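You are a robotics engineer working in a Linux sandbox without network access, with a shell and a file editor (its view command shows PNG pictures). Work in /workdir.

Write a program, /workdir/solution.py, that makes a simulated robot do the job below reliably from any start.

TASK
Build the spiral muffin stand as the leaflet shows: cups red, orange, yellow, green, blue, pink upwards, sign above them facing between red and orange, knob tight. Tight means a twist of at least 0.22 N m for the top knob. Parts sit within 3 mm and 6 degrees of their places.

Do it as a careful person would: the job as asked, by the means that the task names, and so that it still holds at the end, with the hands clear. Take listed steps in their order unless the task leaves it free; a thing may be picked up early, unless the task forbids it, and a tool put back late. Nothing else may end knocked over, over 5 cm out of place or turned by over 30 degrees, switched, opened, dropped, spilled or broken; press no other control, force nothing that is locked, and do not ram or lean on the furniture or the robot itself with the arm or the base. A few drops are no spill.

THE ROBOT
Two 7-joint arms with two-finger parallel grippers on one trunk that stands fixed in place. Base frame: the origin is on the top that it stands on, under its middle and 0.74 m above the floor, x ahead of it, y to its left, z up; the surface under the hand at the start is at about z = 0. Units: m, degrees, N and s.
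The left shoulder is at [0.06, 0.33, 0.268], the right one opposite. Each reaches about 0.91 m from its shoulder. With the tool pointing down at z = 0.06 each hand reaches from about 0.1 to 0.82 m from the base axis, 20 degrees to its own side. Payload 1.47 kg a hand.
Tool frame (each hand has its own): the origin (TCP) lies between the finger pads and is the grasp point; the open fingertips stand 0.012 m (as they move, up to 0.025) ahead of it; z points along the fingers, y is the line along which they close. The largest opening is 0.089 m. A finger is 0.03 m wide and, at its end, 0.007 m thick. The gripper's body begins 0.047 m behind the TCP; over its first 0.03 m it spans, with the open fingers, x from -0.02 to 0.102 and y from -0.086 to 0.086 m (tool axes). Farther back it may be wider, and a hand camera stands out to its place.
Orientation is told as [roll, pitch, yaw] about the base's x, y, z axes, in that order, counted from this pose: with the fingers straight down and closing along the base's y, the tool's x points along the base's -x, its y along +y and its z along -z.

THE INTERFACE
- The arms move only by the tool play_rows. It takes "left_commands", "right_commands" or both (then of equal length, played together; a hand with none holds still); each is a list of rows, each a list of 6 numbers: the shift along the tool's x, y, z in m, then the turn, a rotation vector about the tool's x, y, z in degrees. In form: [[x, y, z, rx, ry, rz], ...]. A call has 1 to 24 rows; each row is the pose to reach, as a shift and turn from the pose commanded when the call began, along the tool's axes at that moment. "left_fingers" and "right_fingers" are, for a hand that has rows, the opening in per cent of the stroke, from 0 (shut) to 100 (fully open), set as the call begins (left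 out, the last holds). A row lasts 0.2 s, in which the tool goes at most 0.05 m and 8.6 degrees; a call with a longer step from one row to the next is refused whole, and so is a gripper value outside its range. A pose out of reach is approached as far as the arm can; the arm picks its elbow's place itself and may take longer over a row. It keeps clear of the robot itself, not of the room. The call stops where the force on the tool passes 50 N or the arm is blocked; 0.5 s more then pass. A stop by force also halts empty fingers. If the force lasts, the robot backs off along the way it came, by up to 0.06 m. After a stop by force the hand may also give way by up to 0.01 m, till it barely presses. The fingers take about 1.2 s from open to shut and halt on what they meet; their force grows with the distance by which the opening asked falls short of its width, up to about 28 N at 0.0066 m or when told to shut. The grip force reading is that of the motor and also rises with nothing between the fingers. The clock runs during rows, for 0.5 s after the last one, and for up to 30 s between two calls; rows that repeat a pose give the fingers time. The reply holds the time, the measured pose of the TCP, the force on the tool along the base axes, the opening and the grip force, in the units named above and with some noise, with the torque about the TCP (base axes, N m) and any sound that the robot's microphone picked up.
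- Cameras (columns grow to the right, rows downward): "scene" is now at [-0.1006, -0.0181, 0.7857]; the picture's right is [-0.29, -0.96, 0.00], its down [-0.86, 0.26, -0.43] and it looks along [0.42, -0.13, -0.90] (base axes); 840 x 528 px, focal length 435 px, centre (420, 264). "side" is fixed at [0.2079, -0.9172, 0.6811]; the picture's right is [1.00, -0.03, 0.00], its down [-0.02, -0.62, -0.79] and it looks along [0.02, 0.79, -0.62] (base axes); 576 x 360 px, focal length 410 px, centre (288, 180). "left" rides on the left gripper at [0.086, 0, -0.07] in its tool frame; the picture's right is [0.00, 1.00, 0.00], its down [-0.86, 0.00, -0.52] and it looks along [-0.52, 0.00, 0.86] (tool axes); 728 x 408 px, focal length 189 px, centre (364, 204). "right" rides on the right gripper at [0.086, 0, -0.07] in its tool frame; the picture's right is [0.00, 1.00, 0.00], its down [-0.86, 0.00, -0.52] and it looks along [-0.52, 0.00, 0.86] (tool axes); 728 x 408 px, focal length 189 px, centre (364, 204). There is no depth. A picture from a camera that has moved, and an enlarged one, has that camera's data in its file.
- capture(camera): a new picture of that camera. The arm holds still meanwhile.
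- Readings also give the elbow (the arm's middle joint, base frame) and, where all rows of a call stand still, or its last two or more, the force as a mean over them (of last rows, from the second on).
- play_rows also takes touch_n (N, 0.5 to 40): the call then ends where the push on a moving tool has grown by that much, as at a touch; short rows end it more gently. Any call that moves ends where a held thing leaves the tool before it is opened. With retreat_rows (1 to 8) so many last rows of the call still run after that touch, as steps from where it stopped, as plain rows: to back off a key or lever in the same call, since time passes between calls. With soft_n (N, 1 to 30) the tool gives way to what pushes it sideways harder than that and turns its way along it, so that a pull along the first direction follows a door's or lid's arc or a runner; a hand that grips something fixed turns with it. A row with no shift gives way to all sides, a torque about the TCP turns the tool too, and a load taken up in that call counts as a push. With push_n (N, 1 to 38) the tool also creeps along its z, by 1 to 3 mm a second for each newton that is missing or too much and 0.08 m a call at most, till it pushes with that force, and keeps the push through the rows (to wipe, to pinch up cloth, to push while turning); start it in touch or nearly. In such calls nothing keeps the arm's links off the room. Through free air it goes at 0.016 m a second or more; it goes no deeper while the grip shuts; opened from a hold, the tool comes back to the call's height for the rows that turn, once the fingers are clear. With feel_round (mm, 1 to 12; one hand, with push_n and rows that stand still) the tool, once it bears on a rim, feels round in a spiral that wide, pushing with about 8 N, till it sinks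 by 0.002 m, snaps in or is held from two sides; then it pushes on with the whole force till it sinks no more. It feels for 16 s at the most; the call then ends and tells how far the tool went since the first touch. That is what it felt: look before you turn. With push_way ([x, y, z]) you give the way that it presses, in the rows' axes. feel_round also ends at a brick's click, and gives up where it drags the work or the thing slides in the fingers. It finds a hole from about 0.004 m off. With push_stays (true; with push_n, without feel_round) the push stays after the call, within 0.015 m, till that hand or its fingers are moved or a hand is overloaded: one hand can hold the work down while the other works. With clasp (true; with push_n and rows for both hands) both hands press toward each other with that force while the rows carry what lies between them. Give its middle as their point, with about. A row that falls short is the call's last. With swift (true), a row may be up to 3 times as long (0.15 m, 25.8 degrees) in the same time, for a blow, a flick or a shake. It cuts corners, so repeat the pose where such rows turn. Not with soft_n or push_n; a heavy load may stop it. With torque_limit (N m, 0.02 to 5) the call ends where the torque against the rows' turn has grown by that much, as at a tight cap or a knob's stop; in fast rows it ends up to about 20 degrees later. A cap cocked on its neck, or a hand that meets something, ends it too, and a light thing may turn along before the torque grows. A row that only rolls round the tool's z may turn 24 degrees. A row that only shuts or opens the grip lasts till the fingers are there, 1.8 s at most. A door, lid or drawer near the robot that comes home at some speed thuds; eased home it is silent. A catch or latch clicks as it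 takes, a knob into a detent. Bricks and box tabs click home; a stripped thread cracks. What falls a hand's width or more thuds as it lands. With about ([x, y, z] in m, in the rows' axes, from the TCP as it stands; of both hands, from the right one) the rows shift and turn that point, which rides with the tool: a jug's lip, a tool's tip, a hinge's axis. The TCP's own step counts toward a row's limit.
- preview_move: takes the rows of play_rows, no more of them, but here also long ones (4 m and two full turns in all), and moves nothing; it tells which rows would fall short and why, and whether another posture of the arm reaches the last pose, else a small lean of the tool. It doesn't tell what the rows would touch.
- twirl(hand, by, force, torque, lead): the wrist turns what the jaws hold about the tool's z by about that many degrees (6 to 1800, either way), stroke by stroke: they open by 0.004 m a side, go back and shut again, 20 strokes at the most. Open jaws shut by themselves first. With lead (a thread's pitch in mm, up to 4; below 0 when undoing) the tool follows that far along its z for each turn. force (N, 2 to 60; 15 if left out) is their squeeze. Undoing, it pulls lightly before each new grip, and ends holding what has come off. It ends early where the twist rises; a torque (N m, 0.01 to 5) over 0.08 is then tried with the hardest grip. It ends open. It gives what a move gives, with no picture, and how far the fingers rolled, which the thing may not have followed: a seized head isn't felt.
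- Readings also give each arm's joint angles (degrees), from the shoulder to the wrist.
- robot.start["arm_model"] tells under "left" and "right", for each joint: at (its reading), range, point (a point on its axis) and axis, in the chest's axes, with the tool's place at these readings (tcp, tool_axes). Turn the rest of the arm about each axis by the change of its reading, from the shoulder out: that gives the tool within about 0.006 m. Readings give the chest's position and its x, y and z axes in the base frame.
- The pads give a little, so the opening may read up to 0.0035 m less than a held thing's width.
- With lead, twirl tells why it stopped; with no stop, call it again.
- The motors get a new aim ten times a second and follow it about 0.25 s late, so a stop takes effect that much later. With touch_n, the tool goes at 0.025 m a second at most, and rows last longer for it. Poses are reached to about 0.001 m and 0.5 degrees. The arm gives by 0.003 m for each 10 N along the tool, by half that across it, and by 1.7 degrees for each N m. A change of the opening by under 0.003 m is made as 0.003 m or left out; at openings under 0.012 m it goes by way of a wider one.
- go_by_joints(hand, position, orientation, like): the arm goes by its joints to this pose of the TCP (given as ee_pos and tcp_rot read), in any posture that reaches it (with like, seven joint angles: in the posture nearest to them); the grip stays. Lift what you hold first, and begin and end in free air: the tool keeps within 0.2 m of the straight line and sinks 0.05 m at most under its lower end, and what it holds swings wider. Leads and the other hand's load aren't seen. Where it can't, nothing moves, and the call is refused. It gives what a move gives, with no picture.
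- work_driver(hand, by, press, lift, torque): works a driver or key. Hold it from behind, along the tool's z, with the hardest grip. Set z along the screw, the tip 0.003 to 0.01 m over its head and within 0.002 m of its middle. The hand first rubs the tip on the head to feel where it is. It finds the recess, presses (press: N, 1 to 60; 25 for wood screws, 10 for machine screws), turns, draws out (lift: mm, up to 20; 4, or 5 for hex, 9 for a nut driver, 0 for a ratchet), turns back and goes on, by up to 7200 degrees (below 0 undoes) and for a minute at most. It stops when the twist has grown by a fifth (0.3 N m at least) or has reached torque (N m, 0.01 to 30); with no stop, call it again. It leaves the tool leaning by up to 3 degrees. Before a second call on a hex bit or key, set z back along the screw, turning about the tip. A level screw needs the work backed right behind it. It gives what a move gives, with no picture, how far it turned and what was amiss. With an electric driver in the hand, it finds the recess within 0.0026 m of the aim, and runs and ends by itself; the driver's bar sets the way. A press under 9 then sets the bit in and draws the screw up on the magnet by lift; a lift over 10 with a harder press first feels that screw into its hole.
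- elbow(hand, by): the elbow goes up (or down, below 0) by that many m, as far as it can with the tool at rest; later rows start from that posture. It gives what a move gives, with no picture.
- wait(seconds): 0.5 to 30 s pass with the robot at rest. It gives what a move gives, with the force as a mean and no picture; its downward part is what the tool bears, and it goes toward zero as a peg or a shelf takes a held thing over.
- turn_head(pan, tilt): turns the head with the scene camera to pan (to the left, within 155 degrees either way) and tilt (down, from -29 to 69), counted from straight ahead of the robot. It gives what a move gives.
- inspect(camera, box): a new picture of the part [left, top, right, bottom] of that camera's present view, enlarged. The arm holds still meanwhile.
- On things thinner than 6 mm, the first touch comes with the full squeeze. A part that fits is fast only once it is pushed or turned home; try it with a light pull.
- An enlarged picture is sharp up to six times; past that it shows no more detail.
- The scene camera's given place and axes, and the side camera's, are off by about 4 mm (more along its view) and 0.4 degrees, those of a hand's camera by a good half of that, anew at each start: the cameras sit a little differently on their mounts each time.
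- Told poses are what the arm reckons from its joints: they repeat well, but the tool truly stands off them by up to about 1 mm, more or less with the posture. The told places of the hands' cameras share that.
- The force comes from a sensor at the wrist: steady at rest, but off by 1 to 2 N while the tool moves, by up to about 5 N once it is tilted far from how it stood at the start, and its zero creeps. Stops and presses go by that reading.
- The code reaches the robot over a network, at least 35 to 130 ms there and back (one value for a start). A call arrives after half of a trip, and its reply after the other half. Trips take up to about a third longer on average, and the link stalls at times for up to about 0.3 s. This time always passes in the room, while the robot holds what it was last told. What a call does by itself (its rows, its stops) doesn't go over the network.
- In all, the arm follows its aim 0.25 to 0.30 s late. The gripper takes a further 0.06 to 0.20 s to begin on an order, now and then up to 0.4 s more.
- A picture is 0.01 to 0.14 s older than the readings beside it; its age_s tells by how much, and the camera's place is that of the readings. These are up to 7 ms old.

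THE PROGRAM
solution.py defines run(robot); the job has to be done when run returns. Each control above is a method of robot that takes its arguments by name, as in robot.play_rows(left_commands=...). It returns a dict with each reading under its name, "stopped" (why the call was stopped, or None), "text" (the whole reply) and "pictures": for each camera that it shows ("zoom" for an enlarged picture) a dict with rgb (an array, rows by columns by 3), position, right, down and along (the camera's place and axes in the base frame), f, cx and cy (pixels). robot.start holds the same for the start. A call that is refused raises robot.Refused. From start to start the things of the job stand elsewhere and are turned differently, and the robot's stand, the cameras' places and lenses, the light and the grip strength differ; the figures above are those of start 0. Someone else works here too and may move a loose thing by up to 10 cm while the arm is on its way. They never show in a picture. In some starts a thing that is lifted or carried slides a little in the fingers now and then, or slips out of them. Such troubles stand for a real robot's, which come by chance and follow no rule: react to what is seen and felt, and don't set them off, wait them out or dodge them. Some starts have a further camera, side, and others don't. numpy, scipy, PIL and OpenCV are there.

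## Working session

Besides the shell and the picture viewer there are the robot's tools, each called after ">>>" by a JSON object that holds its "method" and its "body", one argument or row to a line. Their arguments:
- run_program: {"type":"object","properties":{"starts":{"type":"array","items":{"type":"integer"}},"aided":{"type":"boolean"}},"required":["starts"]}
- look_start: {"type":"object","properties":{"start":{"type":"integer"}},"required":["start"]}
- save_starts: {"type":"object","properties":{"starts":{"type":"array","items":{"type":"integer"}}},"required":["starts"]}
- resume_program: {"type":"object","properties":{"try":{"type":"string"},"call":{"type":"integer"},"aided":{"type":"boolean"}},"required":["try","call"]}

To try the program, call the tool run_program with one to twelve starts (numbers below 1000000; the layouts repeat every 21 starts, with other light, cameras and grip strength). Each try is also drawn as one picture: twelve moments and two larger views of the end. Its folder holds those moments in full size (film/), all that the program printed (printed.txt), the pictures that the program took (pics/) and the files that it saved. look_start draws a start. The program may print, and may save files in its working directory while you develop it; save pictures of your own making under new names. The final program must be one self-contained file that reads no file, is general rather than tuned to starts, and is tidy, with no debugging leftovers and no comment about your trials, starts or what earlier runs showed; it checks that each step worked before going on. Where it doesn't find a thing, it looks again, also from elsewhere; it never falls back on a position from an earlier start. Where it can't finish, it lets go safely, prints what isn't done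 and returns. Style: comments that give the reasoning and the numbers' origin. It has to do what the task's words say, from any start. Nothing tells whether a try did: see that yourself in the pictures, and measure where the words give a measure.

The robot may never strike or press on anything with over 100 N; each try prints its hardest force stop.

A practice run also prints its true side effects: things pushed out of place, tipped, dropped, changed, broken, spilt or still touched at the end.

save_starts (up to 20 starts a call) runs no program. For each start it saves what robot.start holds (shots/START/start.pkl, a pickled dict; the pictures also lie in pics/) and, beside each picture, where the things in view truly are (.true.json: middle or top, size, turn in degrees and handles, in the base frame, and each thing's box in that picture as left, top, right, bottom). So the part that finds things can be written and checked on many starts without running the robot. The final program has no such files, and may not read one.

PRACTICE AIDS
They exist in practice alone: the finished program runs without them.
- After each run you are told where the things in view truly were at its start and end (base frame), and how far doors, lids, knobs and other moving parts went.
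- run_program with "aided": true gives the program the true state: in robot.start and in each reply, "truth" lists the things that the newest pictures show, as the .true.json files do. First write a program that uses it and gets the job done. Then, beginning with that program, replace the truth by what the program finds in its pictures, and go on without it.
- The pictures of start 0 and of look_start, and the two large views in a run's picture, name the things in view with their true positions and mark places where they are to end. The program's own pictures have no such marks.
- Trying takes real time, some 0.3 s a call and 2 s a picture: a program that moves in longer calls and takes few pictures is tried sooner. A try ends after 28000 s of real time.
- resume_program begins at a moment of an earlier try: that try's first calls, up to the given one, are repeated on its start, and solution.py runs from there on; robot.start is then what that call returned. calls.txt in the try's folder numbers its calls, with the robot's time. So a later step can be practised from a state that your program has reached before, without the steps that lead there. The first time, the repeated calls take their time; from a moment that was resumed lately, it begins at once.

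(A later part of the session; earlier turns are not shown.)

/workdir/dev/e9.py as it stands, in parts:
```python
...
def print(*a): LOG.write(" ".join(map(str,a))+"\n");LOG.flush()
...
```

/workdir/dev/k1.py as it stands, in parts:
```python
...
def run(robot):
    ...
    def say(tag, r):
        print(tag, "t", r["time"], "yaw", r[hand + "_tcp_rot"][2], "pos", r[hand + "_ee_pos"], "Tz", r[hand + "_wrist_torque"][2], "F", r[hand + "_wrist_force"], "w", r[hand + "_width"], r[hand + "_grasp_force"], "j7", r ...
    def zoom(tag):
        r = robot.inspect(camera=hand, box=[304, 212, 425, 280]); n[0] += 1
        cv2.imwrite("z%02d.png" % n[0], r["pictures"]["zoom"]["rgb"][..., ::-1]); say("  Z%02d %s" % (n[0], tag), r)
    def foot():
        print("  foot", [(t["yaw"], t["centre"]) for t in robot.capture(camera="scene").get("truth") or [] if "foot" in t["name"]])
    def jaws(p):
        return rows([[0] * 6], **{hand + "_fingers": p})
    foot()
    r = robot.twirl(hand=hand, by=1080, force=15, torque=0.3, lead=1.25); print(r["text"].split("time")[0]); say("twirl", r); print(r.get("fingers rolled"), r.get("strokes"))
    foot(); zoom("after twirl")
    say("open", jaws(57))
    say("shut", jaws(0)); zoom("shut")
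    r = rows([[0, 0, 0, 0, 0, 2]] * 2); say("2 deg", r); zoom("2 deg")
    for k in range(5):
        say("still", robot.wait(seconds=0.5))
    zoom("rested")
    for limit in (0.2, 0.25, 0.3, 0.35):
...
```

>>> {"method": "resume_program", "body": {
  "try": "048_start191",
  "call": 819,
  "aided": true
}}

```text
start 191: the program crashed; ended at 1263 s after 4 calls; force stops 0; side effects: none; picture: runs/049_start191/film.png
truly, at the start (base frame, m): stand foot middle [0.267, -0.195, 0.122], turned -94.0 degrees; thick collar middle [0.521, -0.289, 0.009], turned 164.0 degrees; stand arm middle [0.076, 0.095, 0.013], turned 159.0 degrees; red muffin cup middle [0.311, -0.532, 0.014], turned -86.0 degrees; stand arm middle [0.286, -0.025, 0.013], turned -106.0 degrees; orange muffin cup middle [0.456, 0.045, 0.014], turned -71.0 degrees; stand arm middle [0.24, 0.185, 0.013], turned -178.0 degrees; yellow muffin cup middle [0.519, -0.416, 0.014], turned -37.0 degrees; stand arm middle [0.208, -0.383, 0.013], turned -160.0 degrees; green muffin cup middle [0.203, 0.041, 0.014], turned -106.0 degrees; stand arm middle [0.083, -0.197, 0.013], turned 134.0 degrees; blue muffin cup middle [0.086, -0.468, 0.014], turned -110.0 degrees; stand arm middle [0.459, -0.15, 0.013], turned 117.0 degrees; pink muffin cup middle [0.358, 0.128, 0.014], turned -104.0 degrees; name sign middle [0.339, -0.37, 0.013], turned -64.0 degrees; thin collar middle [0.353, -0.046, 0.004], turned 100.0 degrees
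truly, at the end (base frame, m): stand foot middle [0.359, -0.208, 0.122], turned -95.0 degrees; thick collar middle [0.359, -0.208, 0.031], turned -94.0 degrees; stand arm middle [0.396, -0.189, 0.105], turned 26.0 degrees; red muffin cup middle [0.353, -0.292, 0.061], turned 164.0 degrees; stand arm middle [0.356, -0.249, 0.053], turned -94.0 degrees; orange muffin cup middle [0.43, -0.254, 0.087], turned -106.0 degrees; stand arm middle [0.393, -0.231, 0.079], turned -34.0 degrees; yellow muffin cup middle [0.435, -0.17, 0.113], turned 19.0 degrees; stand arm middle [0.322, -0.225, 0.182], turned -155.0 degrees; green muffin cup middle [0.365, -0.123, 0.138], turned -65.0 degrees; stand arm middle [0.325, -0.184, 0.156], turned 145.0 degrees; blue muffin cup middle [0.289, -0.16, 0.164], turned 66.0 degrees; stand arm middle [0.361, -0.166, 0.13], turned 86.0 degrees; pink muffin cup middle [0.282, -0.244, 0.19], turned -169.0 degrees; name sign middle [0.36, -0.209, 0.208], turned 25.0 degrees; thin collar middle [0.359, -0.208, 0.224], turned 85.0 degrees
  foot [(-95.0, [0.359, -0.208, 0.122])]

twirl t 1262.7 yaw 46.2 pos [0.3586, -0.2077, 0.2597] Tz 0.0 F [-0.4, -0.1, 0.1] w 0.0504 0.1 j7 126.9 the twist at the wrist rose to the torque asked for
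352.0 4
  foot [(-95.0, [0.359, -0.208, 0.122])]
Traceback (most recent call last):
  File "solution.py", line 19, in run
    foot(); zoom("after twirl")
            ~~~~^^^^^^^^^^^^^^^
  File "solution.py", line 12, in zoom
    cv2.imwrite("z%02d.png" % n[0], r["pictures"]["zoom"]["rgb"][..., ::-1]); say("  Z%02d %s" % (n[0], tag), r)
                                                                              ~~~^^^^^^^^^^^^^^^^^^^^^^^^^^^^^^^
  File "solution.py", line 9, in say
    print(tag, "t", r["time"], "yaw", r[hand + "_tcp_rot"][2], "pos", r[hand + "_ee_pos"], "Tz", r[hand + "_wrist_torque"][2], "F", r[hand + "_wrist_force"], "w", r[hand + "_width"], r[hand + "_grasp_force"], "j7", r[hand + "_joint angles"][6], r.get("stopped"), flush=True)
                    ~^^^^^^^^
KeyError: 'time'
```

```bash
cd /workdir; python - <<'EOF'
t=open('dev/k1.py').read()
t=t.replace('''; say("  Z%02d %s" % (n[0], tag), r)''','''; print("  Z%02d %s" % (n[0], tag))''')
t=t.replace('''print(tag, "t", r["time"], "yaw", r[hand + "_tcp_rot"][2], "pos", r[hand + "_ee_pos"], "Tz", r[hand + "_wrist_torque"][2], "F", r[hand + "_wrist_force"], "w", r[hand + "_width"], r[hand + "_grasp_force"], "j7", r[hand + "_joint angles"][6], r.get("stopped"), flush=True)''',
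'''print(tag, "t", r.get("time"), "yaw", r[hand + "_tcp_rot"][2], "Tz", r[hand + "_wrist_torque"][2], "pos", r[hand + "_ee_pos"], "F", r[hand + "_wrist_force"], "w", r[hand + "_width"], r.get(hand + "_grasp_force"), "j7", r[hand + "_joint angles"][6], r.get("stopped"), flush=True)''')
t=t.replace('''print(r["text"].split("time")[0]); ''','')
open('dev/k1.py','w').write(t)
EOF
cp dev/k1.py solution.py; python -c "import ast;ast.parse(open('solution.py').read())"
```

```text
(no output)
```

>>> {"method": "resume_program", "body": {
  "try": "048_start191",
  "call": 819,
  "aided": true
}}

```text
start 191: the program ran to its end; ended at 1343 s after 65 calls; force stops 0; side effects: none; picture: runs/050_start191/film.png
truly, at the start (base frame, m): stand foot middle [0.267, -0.195, 0.122], turned -94.0 degrees; thick collar middle [0.521, -0.289, 0.009], turned 164.0 degrees; stand arm middle [0.076, 0.095, 0.013], turned 159.0 degrees; red muffin cup middle [0.311, -0.532, 0.014], turned -86.0 degrees; stand arm middle [0.286, -0.025, 0.013], turned -106.0 degrees; orange muffin cup middle [0.456, 0.045, 0.014], turned -71.0 degrees; stand arm middle [0.24, 0.185, 0.013], turned -178.0 degrees; yellow muffin cup middle [0.519, -0.416, 0.014], turned -37.0 degrees; stand arm middle [0.208, -0.383, 0.013], turned -160.0 degrees; green muffin cup middle [0.203, 0.041, 0.014], turned -106.0 degrees; stand arm middle [0.083, -0.197, 0.013], turned 134.0 degrees; blue muffin cup middle [0.086, -0.468, 0.014], turned -110.0 degrees; stand arm middle [0.459, -0.15, 0.013], turned 117.0 degrees; pink muffin cup middle [0.358, 0.128, 0.014], turned -104.0 degrees; name sign middle [0.339, -0.37, 0.013], turned -64.0 degrees; thin collar middle [0.353, -0.046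, 0.004], turned 100.0 degrees
truly, at the end (base frame, m): stand foot middle [0.359, -0.208, 0.122], turned -95.0 degrees; thick collar middle [0.359, -0.208, 0.031], turned -94.0 degrees; stand arm middle [0.396, -0.189, 0.104], turned 26.0 degrees; red muffin cup middle [0.353, -0.292, 0.061], turned 164.0 degrees; stand arm middle [0.356, -0.249, 0.053], turned -94.0 degrees; orange muffin cup middle [0.43, -0.255, 0.087], turned -106.0 degrees; stand arm middle [0.393, -0.231, 0.079], turned -34.0 degrees; yellow muffin cup middle [0.435, -0.17, 0.113], turned 19.0 degrees; stand arm middle [0.322, -0.225, 0.182], turned -155.0 degrees; green muffin cup middle [0.365, -0.123, 0.138], turned -65.0 degrees; stand arm middle [0.325, -0.184, 0.156], turned 145.0 degrees; blue muffin cup middle [0.289, -0.159, 0.164], turned 66.0 degrees; stand arm middle [0.362, -0.166, 0.13], turned 86.0 degrees; pink muffin cup middle [0.282, -0.244, 0.19], turned -169.0 degrees; name sign middle [0.36, -0.209, 0.208], turned 25.0 degrees; thin collar middle [0.359, -0.208, 0.224], turned 85.0 degrees
2596] F [-0.4, 0.1, -0.1] w 0.0403 0.0 j7 130.2 None
shut t 1287.5 yaw 42.3 Tz 0.0 pos [0.3586, -0.2077, 0.2597] F [-0.5, 0.3, 0.3] w 0.0336 20.9 j7 130.2 None
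  Z11 regrip
limit 0.35 t 1293.9 yaw 38.3 Tz 0.0 pos [0.3586, -0.2077, 0.2597] F [-0.3, -0.1, -0.3] w 0.0336 20.9 j7 133.7 stopped in row 16 (right hand): the torque grew by the amount asked; the commanded pose is now the measured one
  Z12 limit
  foot [(-95.0, [0.359, -0.208, 0.122])]
open t 1295.3 yaw 38.3 Tz 0.0 pos [0.3586, -0.2077, 0.2596] F [-0.1, -0.1, -0.2] w 0.0504 0.1 j7 133.7 None
back t 1296.9 yaw 68.2 Tz -0.01 pos [0.3585, -0.2079, 0.2593] F [-0.2, -0.3, -0.4] w 0.0504 0.2 j7 108.6 None
  Z13 before twirl
twirl 0.30 t 1309.9 yaw 65.3 Tz -0.01 pos [0.3586, -0.208, 0.2593] F [0.0, -0.3, 0.0] w 0.0504 0.0 j7 111.4 the twist at the wrist rose to the torque asked for
0.0 2
  Z14 after twirl
  foot [(-95.0, [0.359, -0.208, 0.122])]
  Z15 before twirl
twirl 0.36 t 1323.5 yaw 54.8 Tz -0.01 pos [0.3585, -0.2077, 0.259] F [-0.1, -0.3, -0.1] w 0.0504 0.1 j7 120.5 the twist at the wrist rose to the torque asked for
1.0 2
  Z16 after twirl
  foot [(-95.0, [0.359, -0.208, 0.122])]
  Z17 before twirl
twirl 0.45 t 1330.4 yaw 24.8 Tz -0.01 pos [0.3586, -0.2075, 0.2589] F [-0.1, -0.2, 0.0] w 0.0504 0.1 j7 148.7 None
30.0 1
  Z18 after twirl
  foot [(-95.0, [0.359, -0.208, 0.122])]
shut t 1331.9 yaw 24.8 Tz 0.0 pos [0.3586, -0.2075, 0.2589] F [-0.2, -0.1, 0.0] w 0.0336 20.4 j7 148.6 None
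  Z19 shut
undo t 1333.2 yaw 25.5 Tz -0.3 pos [0.3586, -0.2075, 0.2589] F [-0.3, 0.2, 0.0] w 0.0336 21.2 j7 148.1 None
undo t 1334.4 yaw 27.1 Tz -0.27 pos [0.3586, -0.2075, 0.2589] F [0.0, 0.0, 0.0] w 0.0336 20.8 j7 146.7 None
  Z20 undo
undo t 1335.7 yaw 28.8 Tz -0.27 pos [0.3586, -0.2075, 0.2589] F [0.0, 0.0, 0.0] w 0.0336 20.9 j7 145.4 None
undo t 1336.8 yaw 30.1 Tz -0.26 pos [0.3586, -0.2075, 0.2589] F [-0.2, 0.1, 0.2] w 0.0336 21.0 j7 144.3 None
  Z21 undo
undo t 1338.1 yaw 31.6 Tz -0.25 pos [0.3586, -0.2075, 0.2589] F [-0.3, 0.2, 0.1] w 0.0336 21.0 j7 143.0 None
undo t 1339.3 yaw 33.1 Tz -0.23 pos [0.3586, -0.2075, 0.2589] F [-0.2, 0.2, 0.0] w 0.0336 20.4 j7 141.7 None
  Z22 undo
undo t 1341.0 yaw 34.8 Tz -0.24 pos [0.3586, -0.2075, 0.2589] F [-0.1, -0.2, 0.4] w 0.0336 20.8 j7 140.3 None
undo t 1342.2 yaw 36.1 Tz -0.2 pos [0.3586, -0.2075, 0.2589] F [-0.1, -0.1, -0.1] w 0.0336 21.0 j7 139.2 None
  Z23 undo
open t 1343.4 yaw 36.6 Tz -0.01 pos [0.3586, -0.2075, 0.2588] F [-0.1, -0.4, -0.3] w 0.0504 0.1 j7 138.8 None
```

```bash
cd /workdir; cat runs/050_start191/printed.txt
```

```text
  foot [(-95.0, [0.359, -0.208, 0.122])]
twirl t 1262.7 yaw 46.2 Tz 0.0 pos [0.3586, -0.2077, 0.2597] F [-0.4, -0.1, 0.1] w 0.0504 0.1 j7 126.9 the twist at the wrist rose to the torque asked for
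352.0 4
  foot [(-95.0, [0.359, -0.208, 0.122])]
  Z01 after twirl
open t 1263.7 yaw 46.2 Tz -0.01 pos [0.3586, -0.2077, 0.2597] F [-0.3, -0.4, 0.0] w 0.0504 0.1 j7 126.9 None
shut t 1265.1 yaw 46.2 Tz 0.0 pos [0.3586, -0.2077, 0.2597] F [-0.3, -0.5, 0.3] w 0.0336 20.5 j7 126.9 None
  Z02 shut
2 deg t 1266.1 yaw 44.8 Tz 0.27 pos [0.3586, -0.2077, 0.2597] F [-0.6, -0.3, 0.2] w 0.0336 20.4 j7 128.1 None
  Z03 2 deg
still t 1267.2 yaw 44.5 Tz 0.17 pos [0.3586, -0.2077, 0.2597] F [-0.5, -0.3, 0.0] w 0.0336 21.1 j7 128.3 None
still t 1268.3 yaw 44.5 Tz 0.14 pos [0.3586, -0.2077, 0.2597] F [-0.8, -0.2, 0.2] w 0.0336 21.1 j7 128.3 None
still t 1269.3 yaw 44.5 Tz 0.11 pos [0.3586, -0.2077, 0.2597] F [-0.5, -0.2, 0.0] w 0.0336 20.6 j7 128.4 None
still t 1270.4 yaw 44.4 Tz 0.11 pos [0.3586, -0.2077, 0.2597] F [-0.4, -0.1, 0.2] w 0.0336 20.4 j7 128.4 None
still t 1271.4 yaw 44.4 Tz 0.09 pos [0.3586, -0.2077, 0.2597] F [-0.7, -0.4, 0.0] w 0.0336 20.9 j7 128.4 None
  Z04 rested
open t 1272.5 yaw 44.4 Tz 0.0 pos [0.3586, -0.2077, 0.2596] F [-0.6, -0.4, 0.1] w 0.0403 0.1 j7 128.4 None
shut t 1274.1 yaw 44.4 Tz 0.01 pos [0.3586, -0.2077, 0.2597] F [-0.3, -0.4, 0.3] w 0.0336 20.9 j7 128.4 None
  Z05 regrip
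limit 0.20 t 1275.2 yaw 44.3 Tz -0.01 pos [0.3586, -0.2077, 0.2597] F [-0.7, -0.1, -0.1] w 0.0336 20.3 j7 128.5 stopped in row 3 (right hand): the torque grew by the amount asked; the commanded pose is now the measured one
  Z06 limit
open t 1276.5 yaw 44.3 Tz 0.0 pos [0.3586, -0.2077, 0.2596] F [-0.3, -0.3, -0.1] w 0.0403 0.0 j7 128.5 None
shut t 1277.9 yaw 44.3 Tz -0.01 pos [0.3586, -0.2077, 0.2597] F [-0.2, -0.2, 0.1] w 0.0336 20.9 j7 128.5 None
  Z07 regrip
limit 0.25 t 1279.4 yaw 43.7 Tz -0.02 pos [0.3586, -0.2077, 0.2596] F [-0.4, 0.1, 0.1] w 0.0336 21.0 j7 129.1 stopped in row 4 (right hand): the torque grew by the amount asked; the commanded pose is now the measured one
  Z08 limit
open t 1281.0 yaw 43.7 Tz 0.0 pos [0.3586, -0.2077, 0.2596] F [-0.4, 0.0, 0.0] w 0.0403 0.0 j7 129.1 None
shut t 1282.2 yaw 43.7 Tz 0.0 pos [0.3586, -0.2077, 0.2597] F [-0.6, -0.1, 0.1] w 0.0336 20.9 j7 129.1 None
  Z09 regrip
limit 0.30 t 1285.2 yaw 42.3 Tz -0.01 pos [0.3586, -0.2077, 0.2597] F [-0.5, -0.1, -0.1] w 0.0336 21.0 j7 130.2 stopped in row 8 (right hand): the torque grew by the amount asked; the commanded pose is now the measured one
  Z10 limit
open t 1286.3 yaw 42.3 Tz -0.01 pos [0.3586, -0.2077, 0.2596] F [-0.4, 0.1, -0.1] w 0.0403 0.0 j7 130.2 None
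shut t 1287.5 yaw 42.3 Tz 0.0 pos [0.3586, -0.2077, 0.2597] F [-0.5, 0.3, 0.3] w 0.0336 20.9 j7 130.2 None
  Z11 regrip
limit 0.35 t 1293.9 yaw 38.3 Tz 0.0 pos [0.3586, -0.2077, 0.2597] F [-0.3, -0.1, -0.3] w 0.0336 20.9 j7 133.7 stopped in row 16 (right hand): the torque grew by the amount asked; the commanded pose is now the measured one
  Z12 limit
  foot [(-95.0, [0.359, -0.208, 0.122])]
open t 1295.3 yaw 38.3 Tz 0.0 pos [0.3586, -0.2077, 0.2596] F [-0.1, -0.1, -0.2] w 0.0504 0.1 j7 133.7 None
back t 1296.9 yaw 68.2 Tz -0.01 pos [0.3585, -0.2079, 0.2593] F [-0.2, -0.3, -0.4] w 0.0504 0.2 j7 108.6 None
  Z13 before twirl
twirl 0.30 t 1309.9 yaw 65.3 Tz -0.01 pos [0.3586, -0.208, 0.2593] F [0.0, -0.3, 0.0] w 0.0504 0.0 j7 111.4 the twist at the wrist rose to the torque asked for
0.0 2
  Z14 after twirl
  foot [(-95.0, [0.359, -0.208, 0.122])]
  Z15 before twirl
twirl 0.36 t 1323.5 yaw 54.8 Tz -0.01 pos [0.3585, -0.2077, 0.259] F [-0.1, -0.3, -0.1] w 0.0504 0.1 j7 120.5 the twist at the wrist rose to the torque asked for
1.0 2
  Z16 after twirl
  foot [(-95.0, [0.359, -0.208, 0.122])]
  Z17 before twirl
twirl 0.45 t 1330.4 yaw 24.8 Tz -0.01 pos [0.3586, -0.2075, 0.2589] F [-0.1, -0.2, 0.0] w 0.0504 0.1 j7 148.7 None
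30.0 1
  Z18 after twirl
  foot [(-95.0, [0.359, -0.208, 0.122])]
shut t 1331.9 yaw 24.8 Tz 0.0 pos [0.3586, -0.2075, 0.2589] F [-0.2, -0.1, 0.0] w 0.0336 20.4 j7 148.6 None
  Z19 shut
undo t 1333.2 yaw 25.5 Tz -0.3 pos [0.3586, -0.2075, 0.2589] F [-0.3, 0.2, 0.0] w 0.0336 21.2 j7 148.1 None
undo t 1334.4 yaw 27.1 Tz -0.27 pos [0.3586, -0.2075, 0.2589] F [0.0, 0.0, 0.0] w 0.0336 20.8 j7 146.7 None
  Z20 undo
undo t 1335.7 yaw 28.8 Tz -0.27 pos [0.3586, -0.2075, 0.2589] F [0.0, 0.0, 0.0] w 0.0336 20.9 j7 145.4 None
undo t 1336.8 yaw 30.1 Tz -0.26 pos [0.3586, -0.2075, 0.2589] F [-0.2, 0.1, 0.2] w 0.0336 21.0 j7 144.3 None
  Z21 undo
undo t 1338.1 yaw 31.6 Tz -0.25 pos [0.3586, -0.2075, 0.2589] F [-0.3, 0.2, 0.1] w 0.0336 21.0 j7 143.0 None
undo t 1339.3 yaw 33.1 Tz -0.23 pos [0.3586, -0.2075, 0.2589] F [-0.2, 0.2, 0.0] w 0.0336 20.4 j7 141.7 None
  Z22 undo
undo t 1341.0 yaw 34.8 Tz -0.24 pos [0.3586, -0.2075, 0.2589] F [-0.1, -0.2, 0.4] w 0.0336 20.8 j7 140.3 None
undo t 1342.2 yaw 36.1 Tz -0.2 pos [0.3586, -0.2075, 0.2589] F [-0.1, -0.1, -0.1] w 0.0336 21.0 j7 139.2 None
  Z23 undo
open t 1343.4 yaw 36.6 Tz -0.01 pos [0.3586, -0.2075, 0.2588] F [-0.1, -0.4, -0.3] w 0.0504 0.1 j7 138.8 None
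```

```bash
cd /workdir; cp solution_044.py solution.py; sed -n 1,60p src/d_arm.py; cat src/h_eyes.py
```

```text
# ---------------------------------------------------------------------------------------------
# The arms: where their links are, and which joint angles reach a pose.
# ---------------------------------------------------------------------------------------------
# Capsules round the right arm's links, from its outline in pictures: the joint that carries each
# (from 0), its two ends from that joint with the arm upright, and its radius, in mm. The thin ones
# fill the rims of the shoulder's flat sides, which pass close to the stand. The left is mirrored.
CAPSULES = [
    (0, (0, 0, -250), (0, 0, 0), 47), (0, (0, 35, 0), (0, 70, 0), 47),
    *((0, (-17, y, z), (17, y, z), 28) for y in (-26, 88) for z in (-17, 17)),
    *((1, (x, 88, 45), (x, 88, 127), 28) for x in (-19, 19)),
    (1, (0, 70, 110), (0, 35, 110), 47), (1, (0, 0, 108), (0, 0, 200), 46),
    (2, (0, 0, -80), (22, 20, -20), 44), (2, (52, 28, 0), (52, -76, 0), 46),
    (3, (0, -82, 0), (-78, -82, 80), 42), (3, (-78, -45, 80), (-78, 0, 78), 45), (3, (-78, 0, 115), (-78, 0, 180), 44),
    (4, (0, 0, -170), (0, 0, -140), 43), (4, (0, -25, -110), (0, -62, -45), 34), (4, (0, -55, 0), (0, 22, 0), 42),
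    (5, (-25, 10, 0), (-76, 0, -3), 42)]


def balls_along(a, b, radius):
    """A capsule as balls, three quarters of their radius apart (metres from millimetres)."""
    count = int(np.ceil(np.linalg.norm(np.subtract(b, a)) / (0.75 * radius))) + 1
    return np.c_[np.linspace(a, b, count), np.full(count, radius)] / 1000


def turns_about(axis, angles):
    """Rotation matrices about one unit axis, for an array of angles."""
    cross = np.cross(np.eye(3), axis)
    angles = np.radians(angles)[..., None, None]
    return np.eye(3) + np.sin(angles) * cross + (1 - np.cos(angles)) * (cross @ cross)


class Arm:
    def __init__(self, model, chest):
        # Turn the told chain back, joint by joint, to the upright arm at which all readings are 0.
        points, axes = np.array(model["point"]) + chest, unit(np.array(model["axis"]))
        tcp, tool = np.array(model["tcp"]) + chest, np.array(model["tool_axes"]).T
        for i, reading in enumerate(model["at"]):
            back = turns_about(axes[i], -reading)
            points[i + 1:] = (points[i + 1:] - points[i]) @ back.T + points[i]
            axes[i + 1:] = axes[i + 1:] @ back.T
            tcp, tool = back @ (tcp - points[i]) + points[i], back @ tool
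        self.shoulder, self.axes, self.tool = points[0], axes.round(), tool.round()
        self.offsets = np.diff(np.r_[points, [tcp]], axis=0) * (1, 0, 1)
        self.low, self.high = np.array(model["range"]).T
        self.hand = self.axes[0, 2]  # +1 for the right arm, -1 for its mirror image
        balls = [balls_along(a, b, radius) * (1, self.hand, 1, 1) for _, a, b, radius in CAPSULES]
        self.links = np.repeat([capsule[0] for capsule in CAPSULES], [len(b) for b in balls])
        self.centres, self.radii = np.concatenate(balls)[:, :3], np.concatenate(balls)[:, 3]

    def frames(self, joints):
        """For rows of joint angles: the poses of the seven links and of the tool."""
        joints = np.atleast_2d(joints)
        frames = np.tile(np.eye(4), (len(joints), 8, 1, 1))
        axes, place = np.eye(3), self.shoulder
        for i in range(7):
            axes = axes @ turns_about(self.axes[i], joints[:, i])
            frames[:, i, :3, :3], frames[:, i, :3, 3] = axes, place
            place = place + axes @ self.offsets[i]
        frames[:, 7, :3, :3], frames[:, 7, :3, 3] = axes @ self.tool, place


# ---------------------------------------------------------------------------------------------
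# Getting about and looking: one arm moves at a time, while the other rests out of the way.
# ---------------------------------------------------------------------------------------------
class Scout:
    def __init__(self, robot):
        self.rig = Rig(robot)
        self.room = Room(self.rig)
        self.stand = []  # the foot, its post, and what has been put on it
        self.todo = list(range(len(STEPS)))
        self.calibrated = set()  # the hands that have measured the stand where it now stands
        self.upset = set()  # the names of parts that may have fallen over
        self.refuted = []  # parts that did not lie as they were seen from afar
        self.wide_views = []
        self.watched = None  # the arms' joint angles at the last look at the stand

    def look(self, camera, points=None, margin=0.0, blockers=()):
        """A picture that knows what the robot and these parts hide."""
        view = self.rig.photo(camera, points, margin)
        balls = [self.room.trunk]
        for hand in HANDS:
            links, own = self.room.body(hand, self.rig.joints(hand))
            balls += [links] if hand == camera else [links, own]
        balls = np.concatenate(balls)
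        view.balls = balls[gap_to(view.pose[:3, 3], balls) > 0.02]
        view.blockers = [(part.kind.shape, part.pose) for part in blockers]
        if camera in HANDS:
            view.tool = self.rig.tool(camera)
            view.blockers.append((hand_shape(self.rig.opening(camera)), view.tool))
        return view

    def move_stand(self, pose):
        change = pose @ inverse(self.stand[0].pose)
        for part in self.stand:
            part.pose = change @ part.pose

    def find_stand(self, view):
        """Looks for the stand within 0.125 m of its place: it may be moved by 0.1 m, and the head's
        camera is good to about 12 mm. The stand scores 0.4 to 0.6. Any long straight edge, such as an
        arm's outline, could pass for the post, so the foot's rim has to be there too."""
        foot, unhindered, view = self.stand[0], copy.copy(view), copy.copy(view)
        unhindered.balls, unhindered.blockers, view.balls = view.balls[:0], [], view.balls + (0, 0, 0, 0, 0, 0.006)
        shape = Group(self.stand, foot.pose)
        here = search(view, shape, [foot.pose], 0.012, 0.002)[0]
        pose = search(unhindered, shape, [foot.pose], 0.125, 0.003)[1]
        there, pose = search(view, shape, [pose], 0.004, 0.002)
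        rim = search(view, FOOT.shape, [pose], 0.004, 0.002)[0]
        shown = len(view.edges(shape, pose)[0]) / max(len(unhindered.edges(shape, pose)[0]), 1)
        trace_watch(view, shape, foot.pose, pose, here, there, shown, rim)
        if there > max(0.33, here + 0.15) and rim > 0.3 and shown > 0.4 and apart(pose, foot.pose) > 0.012:
            self.move_stand(pose)
            self.calibrated.clear()
            raise Trouble("the stand has been moved")

    def watch_stand(self):
        """The stand is the one tall thing that someone may move, so the head looks for it before
        and after each swing of an arm."""
        joints = np.r_[self.rig.joints("left"), self.rig.joints("right")]
        if self.watched is None or np.abs(joints - self.watched).max() > 1:
            self.watched = joints
            self.find_stand(self.look("scene"))

    def travel(self, hand, joints, load=None):
        self.watch_stand()
        self.rest(OTHER[hand])
        self.follow_route(hand, joints, load)
        self.watch_stand()

    def follow_route(self, hand, joints, load=None):
        """Where the robot refuses a swing, or takes up another posture than was asked, the way is
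        planned anew from there with a wider berth. At the goal any posture will do."""
        rig, berth, goal = self.rig, 0.01, self.rig.arms[hand].frames(joints)[0, 7]
        for _ in range(6):
            route = self.room.now().route(hand, rig.joints(hand), joints, rig.opening(hand), load, berth)
            trace("route", hand, None if route is None else route.round().astype(int).tolist())
            if route is not None:
                if all(rig.swing(hand, *ends) for ends in zip(route, route[1:])) or alike(rig.tool(hand), goal, 0.005):
                    return
                berth += 0.005
        raise NoWay(f"the {hand} arm found no free way")

    def rest(self, hand):
        if not alike(self.rig.tool(hand), self.rig.arms[hand].frames(self.room.rests[hand])[0, 7], 0.02):
            self.follow_route(hand, self.room.rests[hand])

    def choose_rests(self, shunned=None):
        """Each arm rests folded upright, swivelled as far as it can from the middle and the stand,
        or with its shoulder as far as it can from the shunned part."""
        self.room.rests = dict(self.room.rests)
        for hand, arm in self.rig.arms.items():
            joints = np.array([(swivel, -20, 0, 55, 0, 145, 0) for swivel in np.arange(-150.0, 151, 15)])
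            frames = arm.frames(joints)
            balls = arm.balls(frames)[:, arm.links > 0, :2]
            off_stand = np.linalg.norm(balls - self.stand[0].pose[:2, 3], axis=2)
            space = np.minimum(off_stand, np.abs(balls[..., 1]) + 0.1).min(1)
            if shunned:
                space = 0.3 * space + np.linalg.norm(balls - shunned.pose[:2, 3], axis=2).min(1)
            clear = np.minimum(self.room.hand_gaps(hand, frames[:, 7], STROKE, None)[0],
                               self.room.link_gaps(hand, joints, STROKE)[0])
            sector = np.cumsum(clear < 0.03)  # it can't swivel past something that is in its way
            space += sector == sector[np.abs(joints[:, 0] - self.rig.joints(hand)[0]).argmin()]
            space += 100 * clear.clip(None, 0.03) - np.abs(joints[:, 0]) / 10000
            self.room.rests[hand] = joints[space.argmax()]

    def place_camera(self, hand, eyes, axes):
        """Brings the hand's camera to whichever of these places, each with its tool axes, is easiest."""
        tools = np.array([pose_of(eye - turned @ EYE, turned) for eye, turned in zip(eyes, axes)])
        costs, entries = self.room.visits(hand, tools, 0.0, self.rig.opening(hand))
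        costs += np.abs(entries - self.rig.joints(hand)).sum(1) / 1000
        for best in np.argsort(costs)[:min(3, np.isfinite(costs).sum())]:
            with contextlib.suppress(NoWay):
                self.travel(hand, entries[best])
                return True
        return False

    def first_look(self):
        """Finds the foot and all that is tall before the arms swing anywhere. The hands start above
        the post's height; they go higher still and tip their cameras towards the far side. While
        something is missing, the head and the hands turn to either side and look again."""
        rig, (pan, tilt), names = self.rig, self.rig.state["head pan, tilt"], ["foot", "red tin", "green tin"]
        for aside in (0, 25, -25):
            for hand in HANDS:
                x, y, z = rig.tool(hand)[:3, 3]
                rig.glide(hand, pose_of((min(x, 0.36), y, max(z, 0.42)), tool_axes(aside, -20)))
            if aside:
                rig.call("turn_head", pan=pan + aside, tilt=tilt)
            self.wide_views += [self.look(camera) for camera in (*HANDS, "scene")]
            found = take_stock(self.wide_views, names)
            if len(found) == len(names):
                break
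        if aside:
            rig.call("turn_head", pan=pan, tilt=tilt)
        for foot in (part for part in found if part.kind is FOOT):
            self.stand = [foot, Part("post", POST, foot.pose)]
        if not self.stand:
            raise Trouble("the foot is not to be seen")
        self.room.parts = found + self.stand[1:]
        self.room.set_clutter(map_clutter(self.wide_views, found))

    def calibrate(self, hand):
        """Looks at the post from three sides, from above and from close by. Only the right mount of
        the camera makes the views agree: the near tip tells its shift, and the far foot its turn."""
        foot, far, near = self.stand[0], [], []
        towards = np.degrees(np.arctan2(*(foot.pose[:2, 3] - self.rig.arms[hand].shoulder[:2])[::-1]))
        # The hand's tilt, the camera's distance and height, and the height and radius of what it shows.
        shots = (far, 0, 0.09, 0.39, 0.17, 0.085), (near, 30, 0.11, 0.34, 0.22, 0.03)
        for side in (-100, 0, 100):
            ways = towards + side + np.array([0, -15, 15, -30, 30, -45, 45])
            for views, tilt, back, up, height, radius in shots:
                axes = [tool_axes(way, tilt) for way in ways]
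                if self.place_camera(hand, foot.pose[:3, 3] - back * heading(ways) + up * UP, axes):
                    if not far + near:  # an arm may have hidden it from the head
                        self.find_stand(self.look(hand))
                    views.append(self.look(hand, foot.pose[:3, 3] + height * UP, radius))
        if len(far) < 2:
            raise Trouble(f"the {hand} camera can't get round the post")
        pose, stand, upper = foot.pose, Group(self.stand, foot.pose), Group(self.stand[1:], foot.pose)
        mount_play = np.array([0.002, 0.002, 0.003, 0.2, 0.2, 0.2])  # as the robot's data tell
        for views, shape, reach in ((far, FOOT.shape, 0.012), (far, stand, 0.003),
                                    (far + near, stand, 0.003), (far + near, stand, 0.0015)):
            pose, change = refine(views, shape, pose, on_table(POST, 0.01, 5), reach, mount_play)
            for view in far + near:
                view.pose = view.pose @ nudge(change)
            if shape is FOOT.shape:  # the round foot does not tell how the post's flats stand
                pose = max((pose @ upright(0, 0, 0, angle) for angle in range(-30, 30, 3)),
                           key=lambda guess: sum(search(view, upper, [guess], 0.003, 0.0007)[0] for view in far + near))
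        supports = [support(view, stand, pose) for view in views]
        trace("calibrate", hand, pose, np.array(supports), change_of(inverse(far[0].told) @ far[0].pose))
        trace_fit("calibrate", views, stand, pose)
        if np.median(supports) < 0.5:
            raise Trouble("the views of the post do not agree")
        self.rig.mounts[hand] = change_of(inverse(far[0].told) @ far[0].pose)
        self.move_stand(pose)
        self.calibrated.add(hand)

    def survey(self, names):
        """Finds the named parts from half a metre up: over both halves of the table, which lie between
        the tins, and from further places for as long as one is missing. It may then have fallen over."""
        tins = [part for part in self.room.parts if part.kind is TIN]
        middle = np.mean([tin.pose[1, 3] for tin in tins]) if len(tins) == 2 else 0.0
        places = [(0.27, 0.22), (0.27, -0.22), (0.1, -0.45), (0.1, 0.45), (0.1, 0.15), (0.1, -0.15),
                  (0.45, -0.2), (0.45, 0.2), (0.3, 0.5), (0.3, -0.5)]
        axes = [tool_axes(yaw, -15) for yaw in (0, 20, -20, 160, 180, 200)]
        views, found, mapping = [], [], len(self.stand) == 2
        for count in range(len(places)):
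            # A missing part is likeliest to be near where it was last seen.
            lost = [part.pose[:2, 3] - (0, middle) for part in self.room.parts
                    if part.name in names and part not in self.stand
                    and all(other.name != part.name or apart(other.pose, part.pose) > 0.02 for other in found)]
            if lost and count >= 2:
                places.sort(key=lambda place: np.linalg.norm(np.subtract(lost, place), axis=1).min())
            x, y = places.pop(0)
            eye = np.array([x, middle + y, 0.52])
            hand = HANDS[int((y if count < 2 else eye[1]) < 0)]
            if hand not in self.calibrated:
                self.calibrate(hand)
            if self.place_camera(hand, [eye] * len(axes), axes):
                views.append(self.look(hand, eye * (1, 1, 0), 0.29, self.stand[1:]))
                if mapping and count < 2:
                    self.wide_views.append(self.look(hand))
            if count:
                found = take_stock(views, names, self.upset, self.refuted)
                if len(found) == len(names):
                    break
        else:
            self.upset |= {name for name in names if names.count(name) > sum(part.name == name for part in found)}
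            found = take_stock(views, names, self.upset, self.refuted)
        self.room.parts = tins + self.stand + found
        trace_stock(found, names, views)
        if mapping:
            self.room.set_clutter(map_clutter(self.wide_views, self.room.parts))
```

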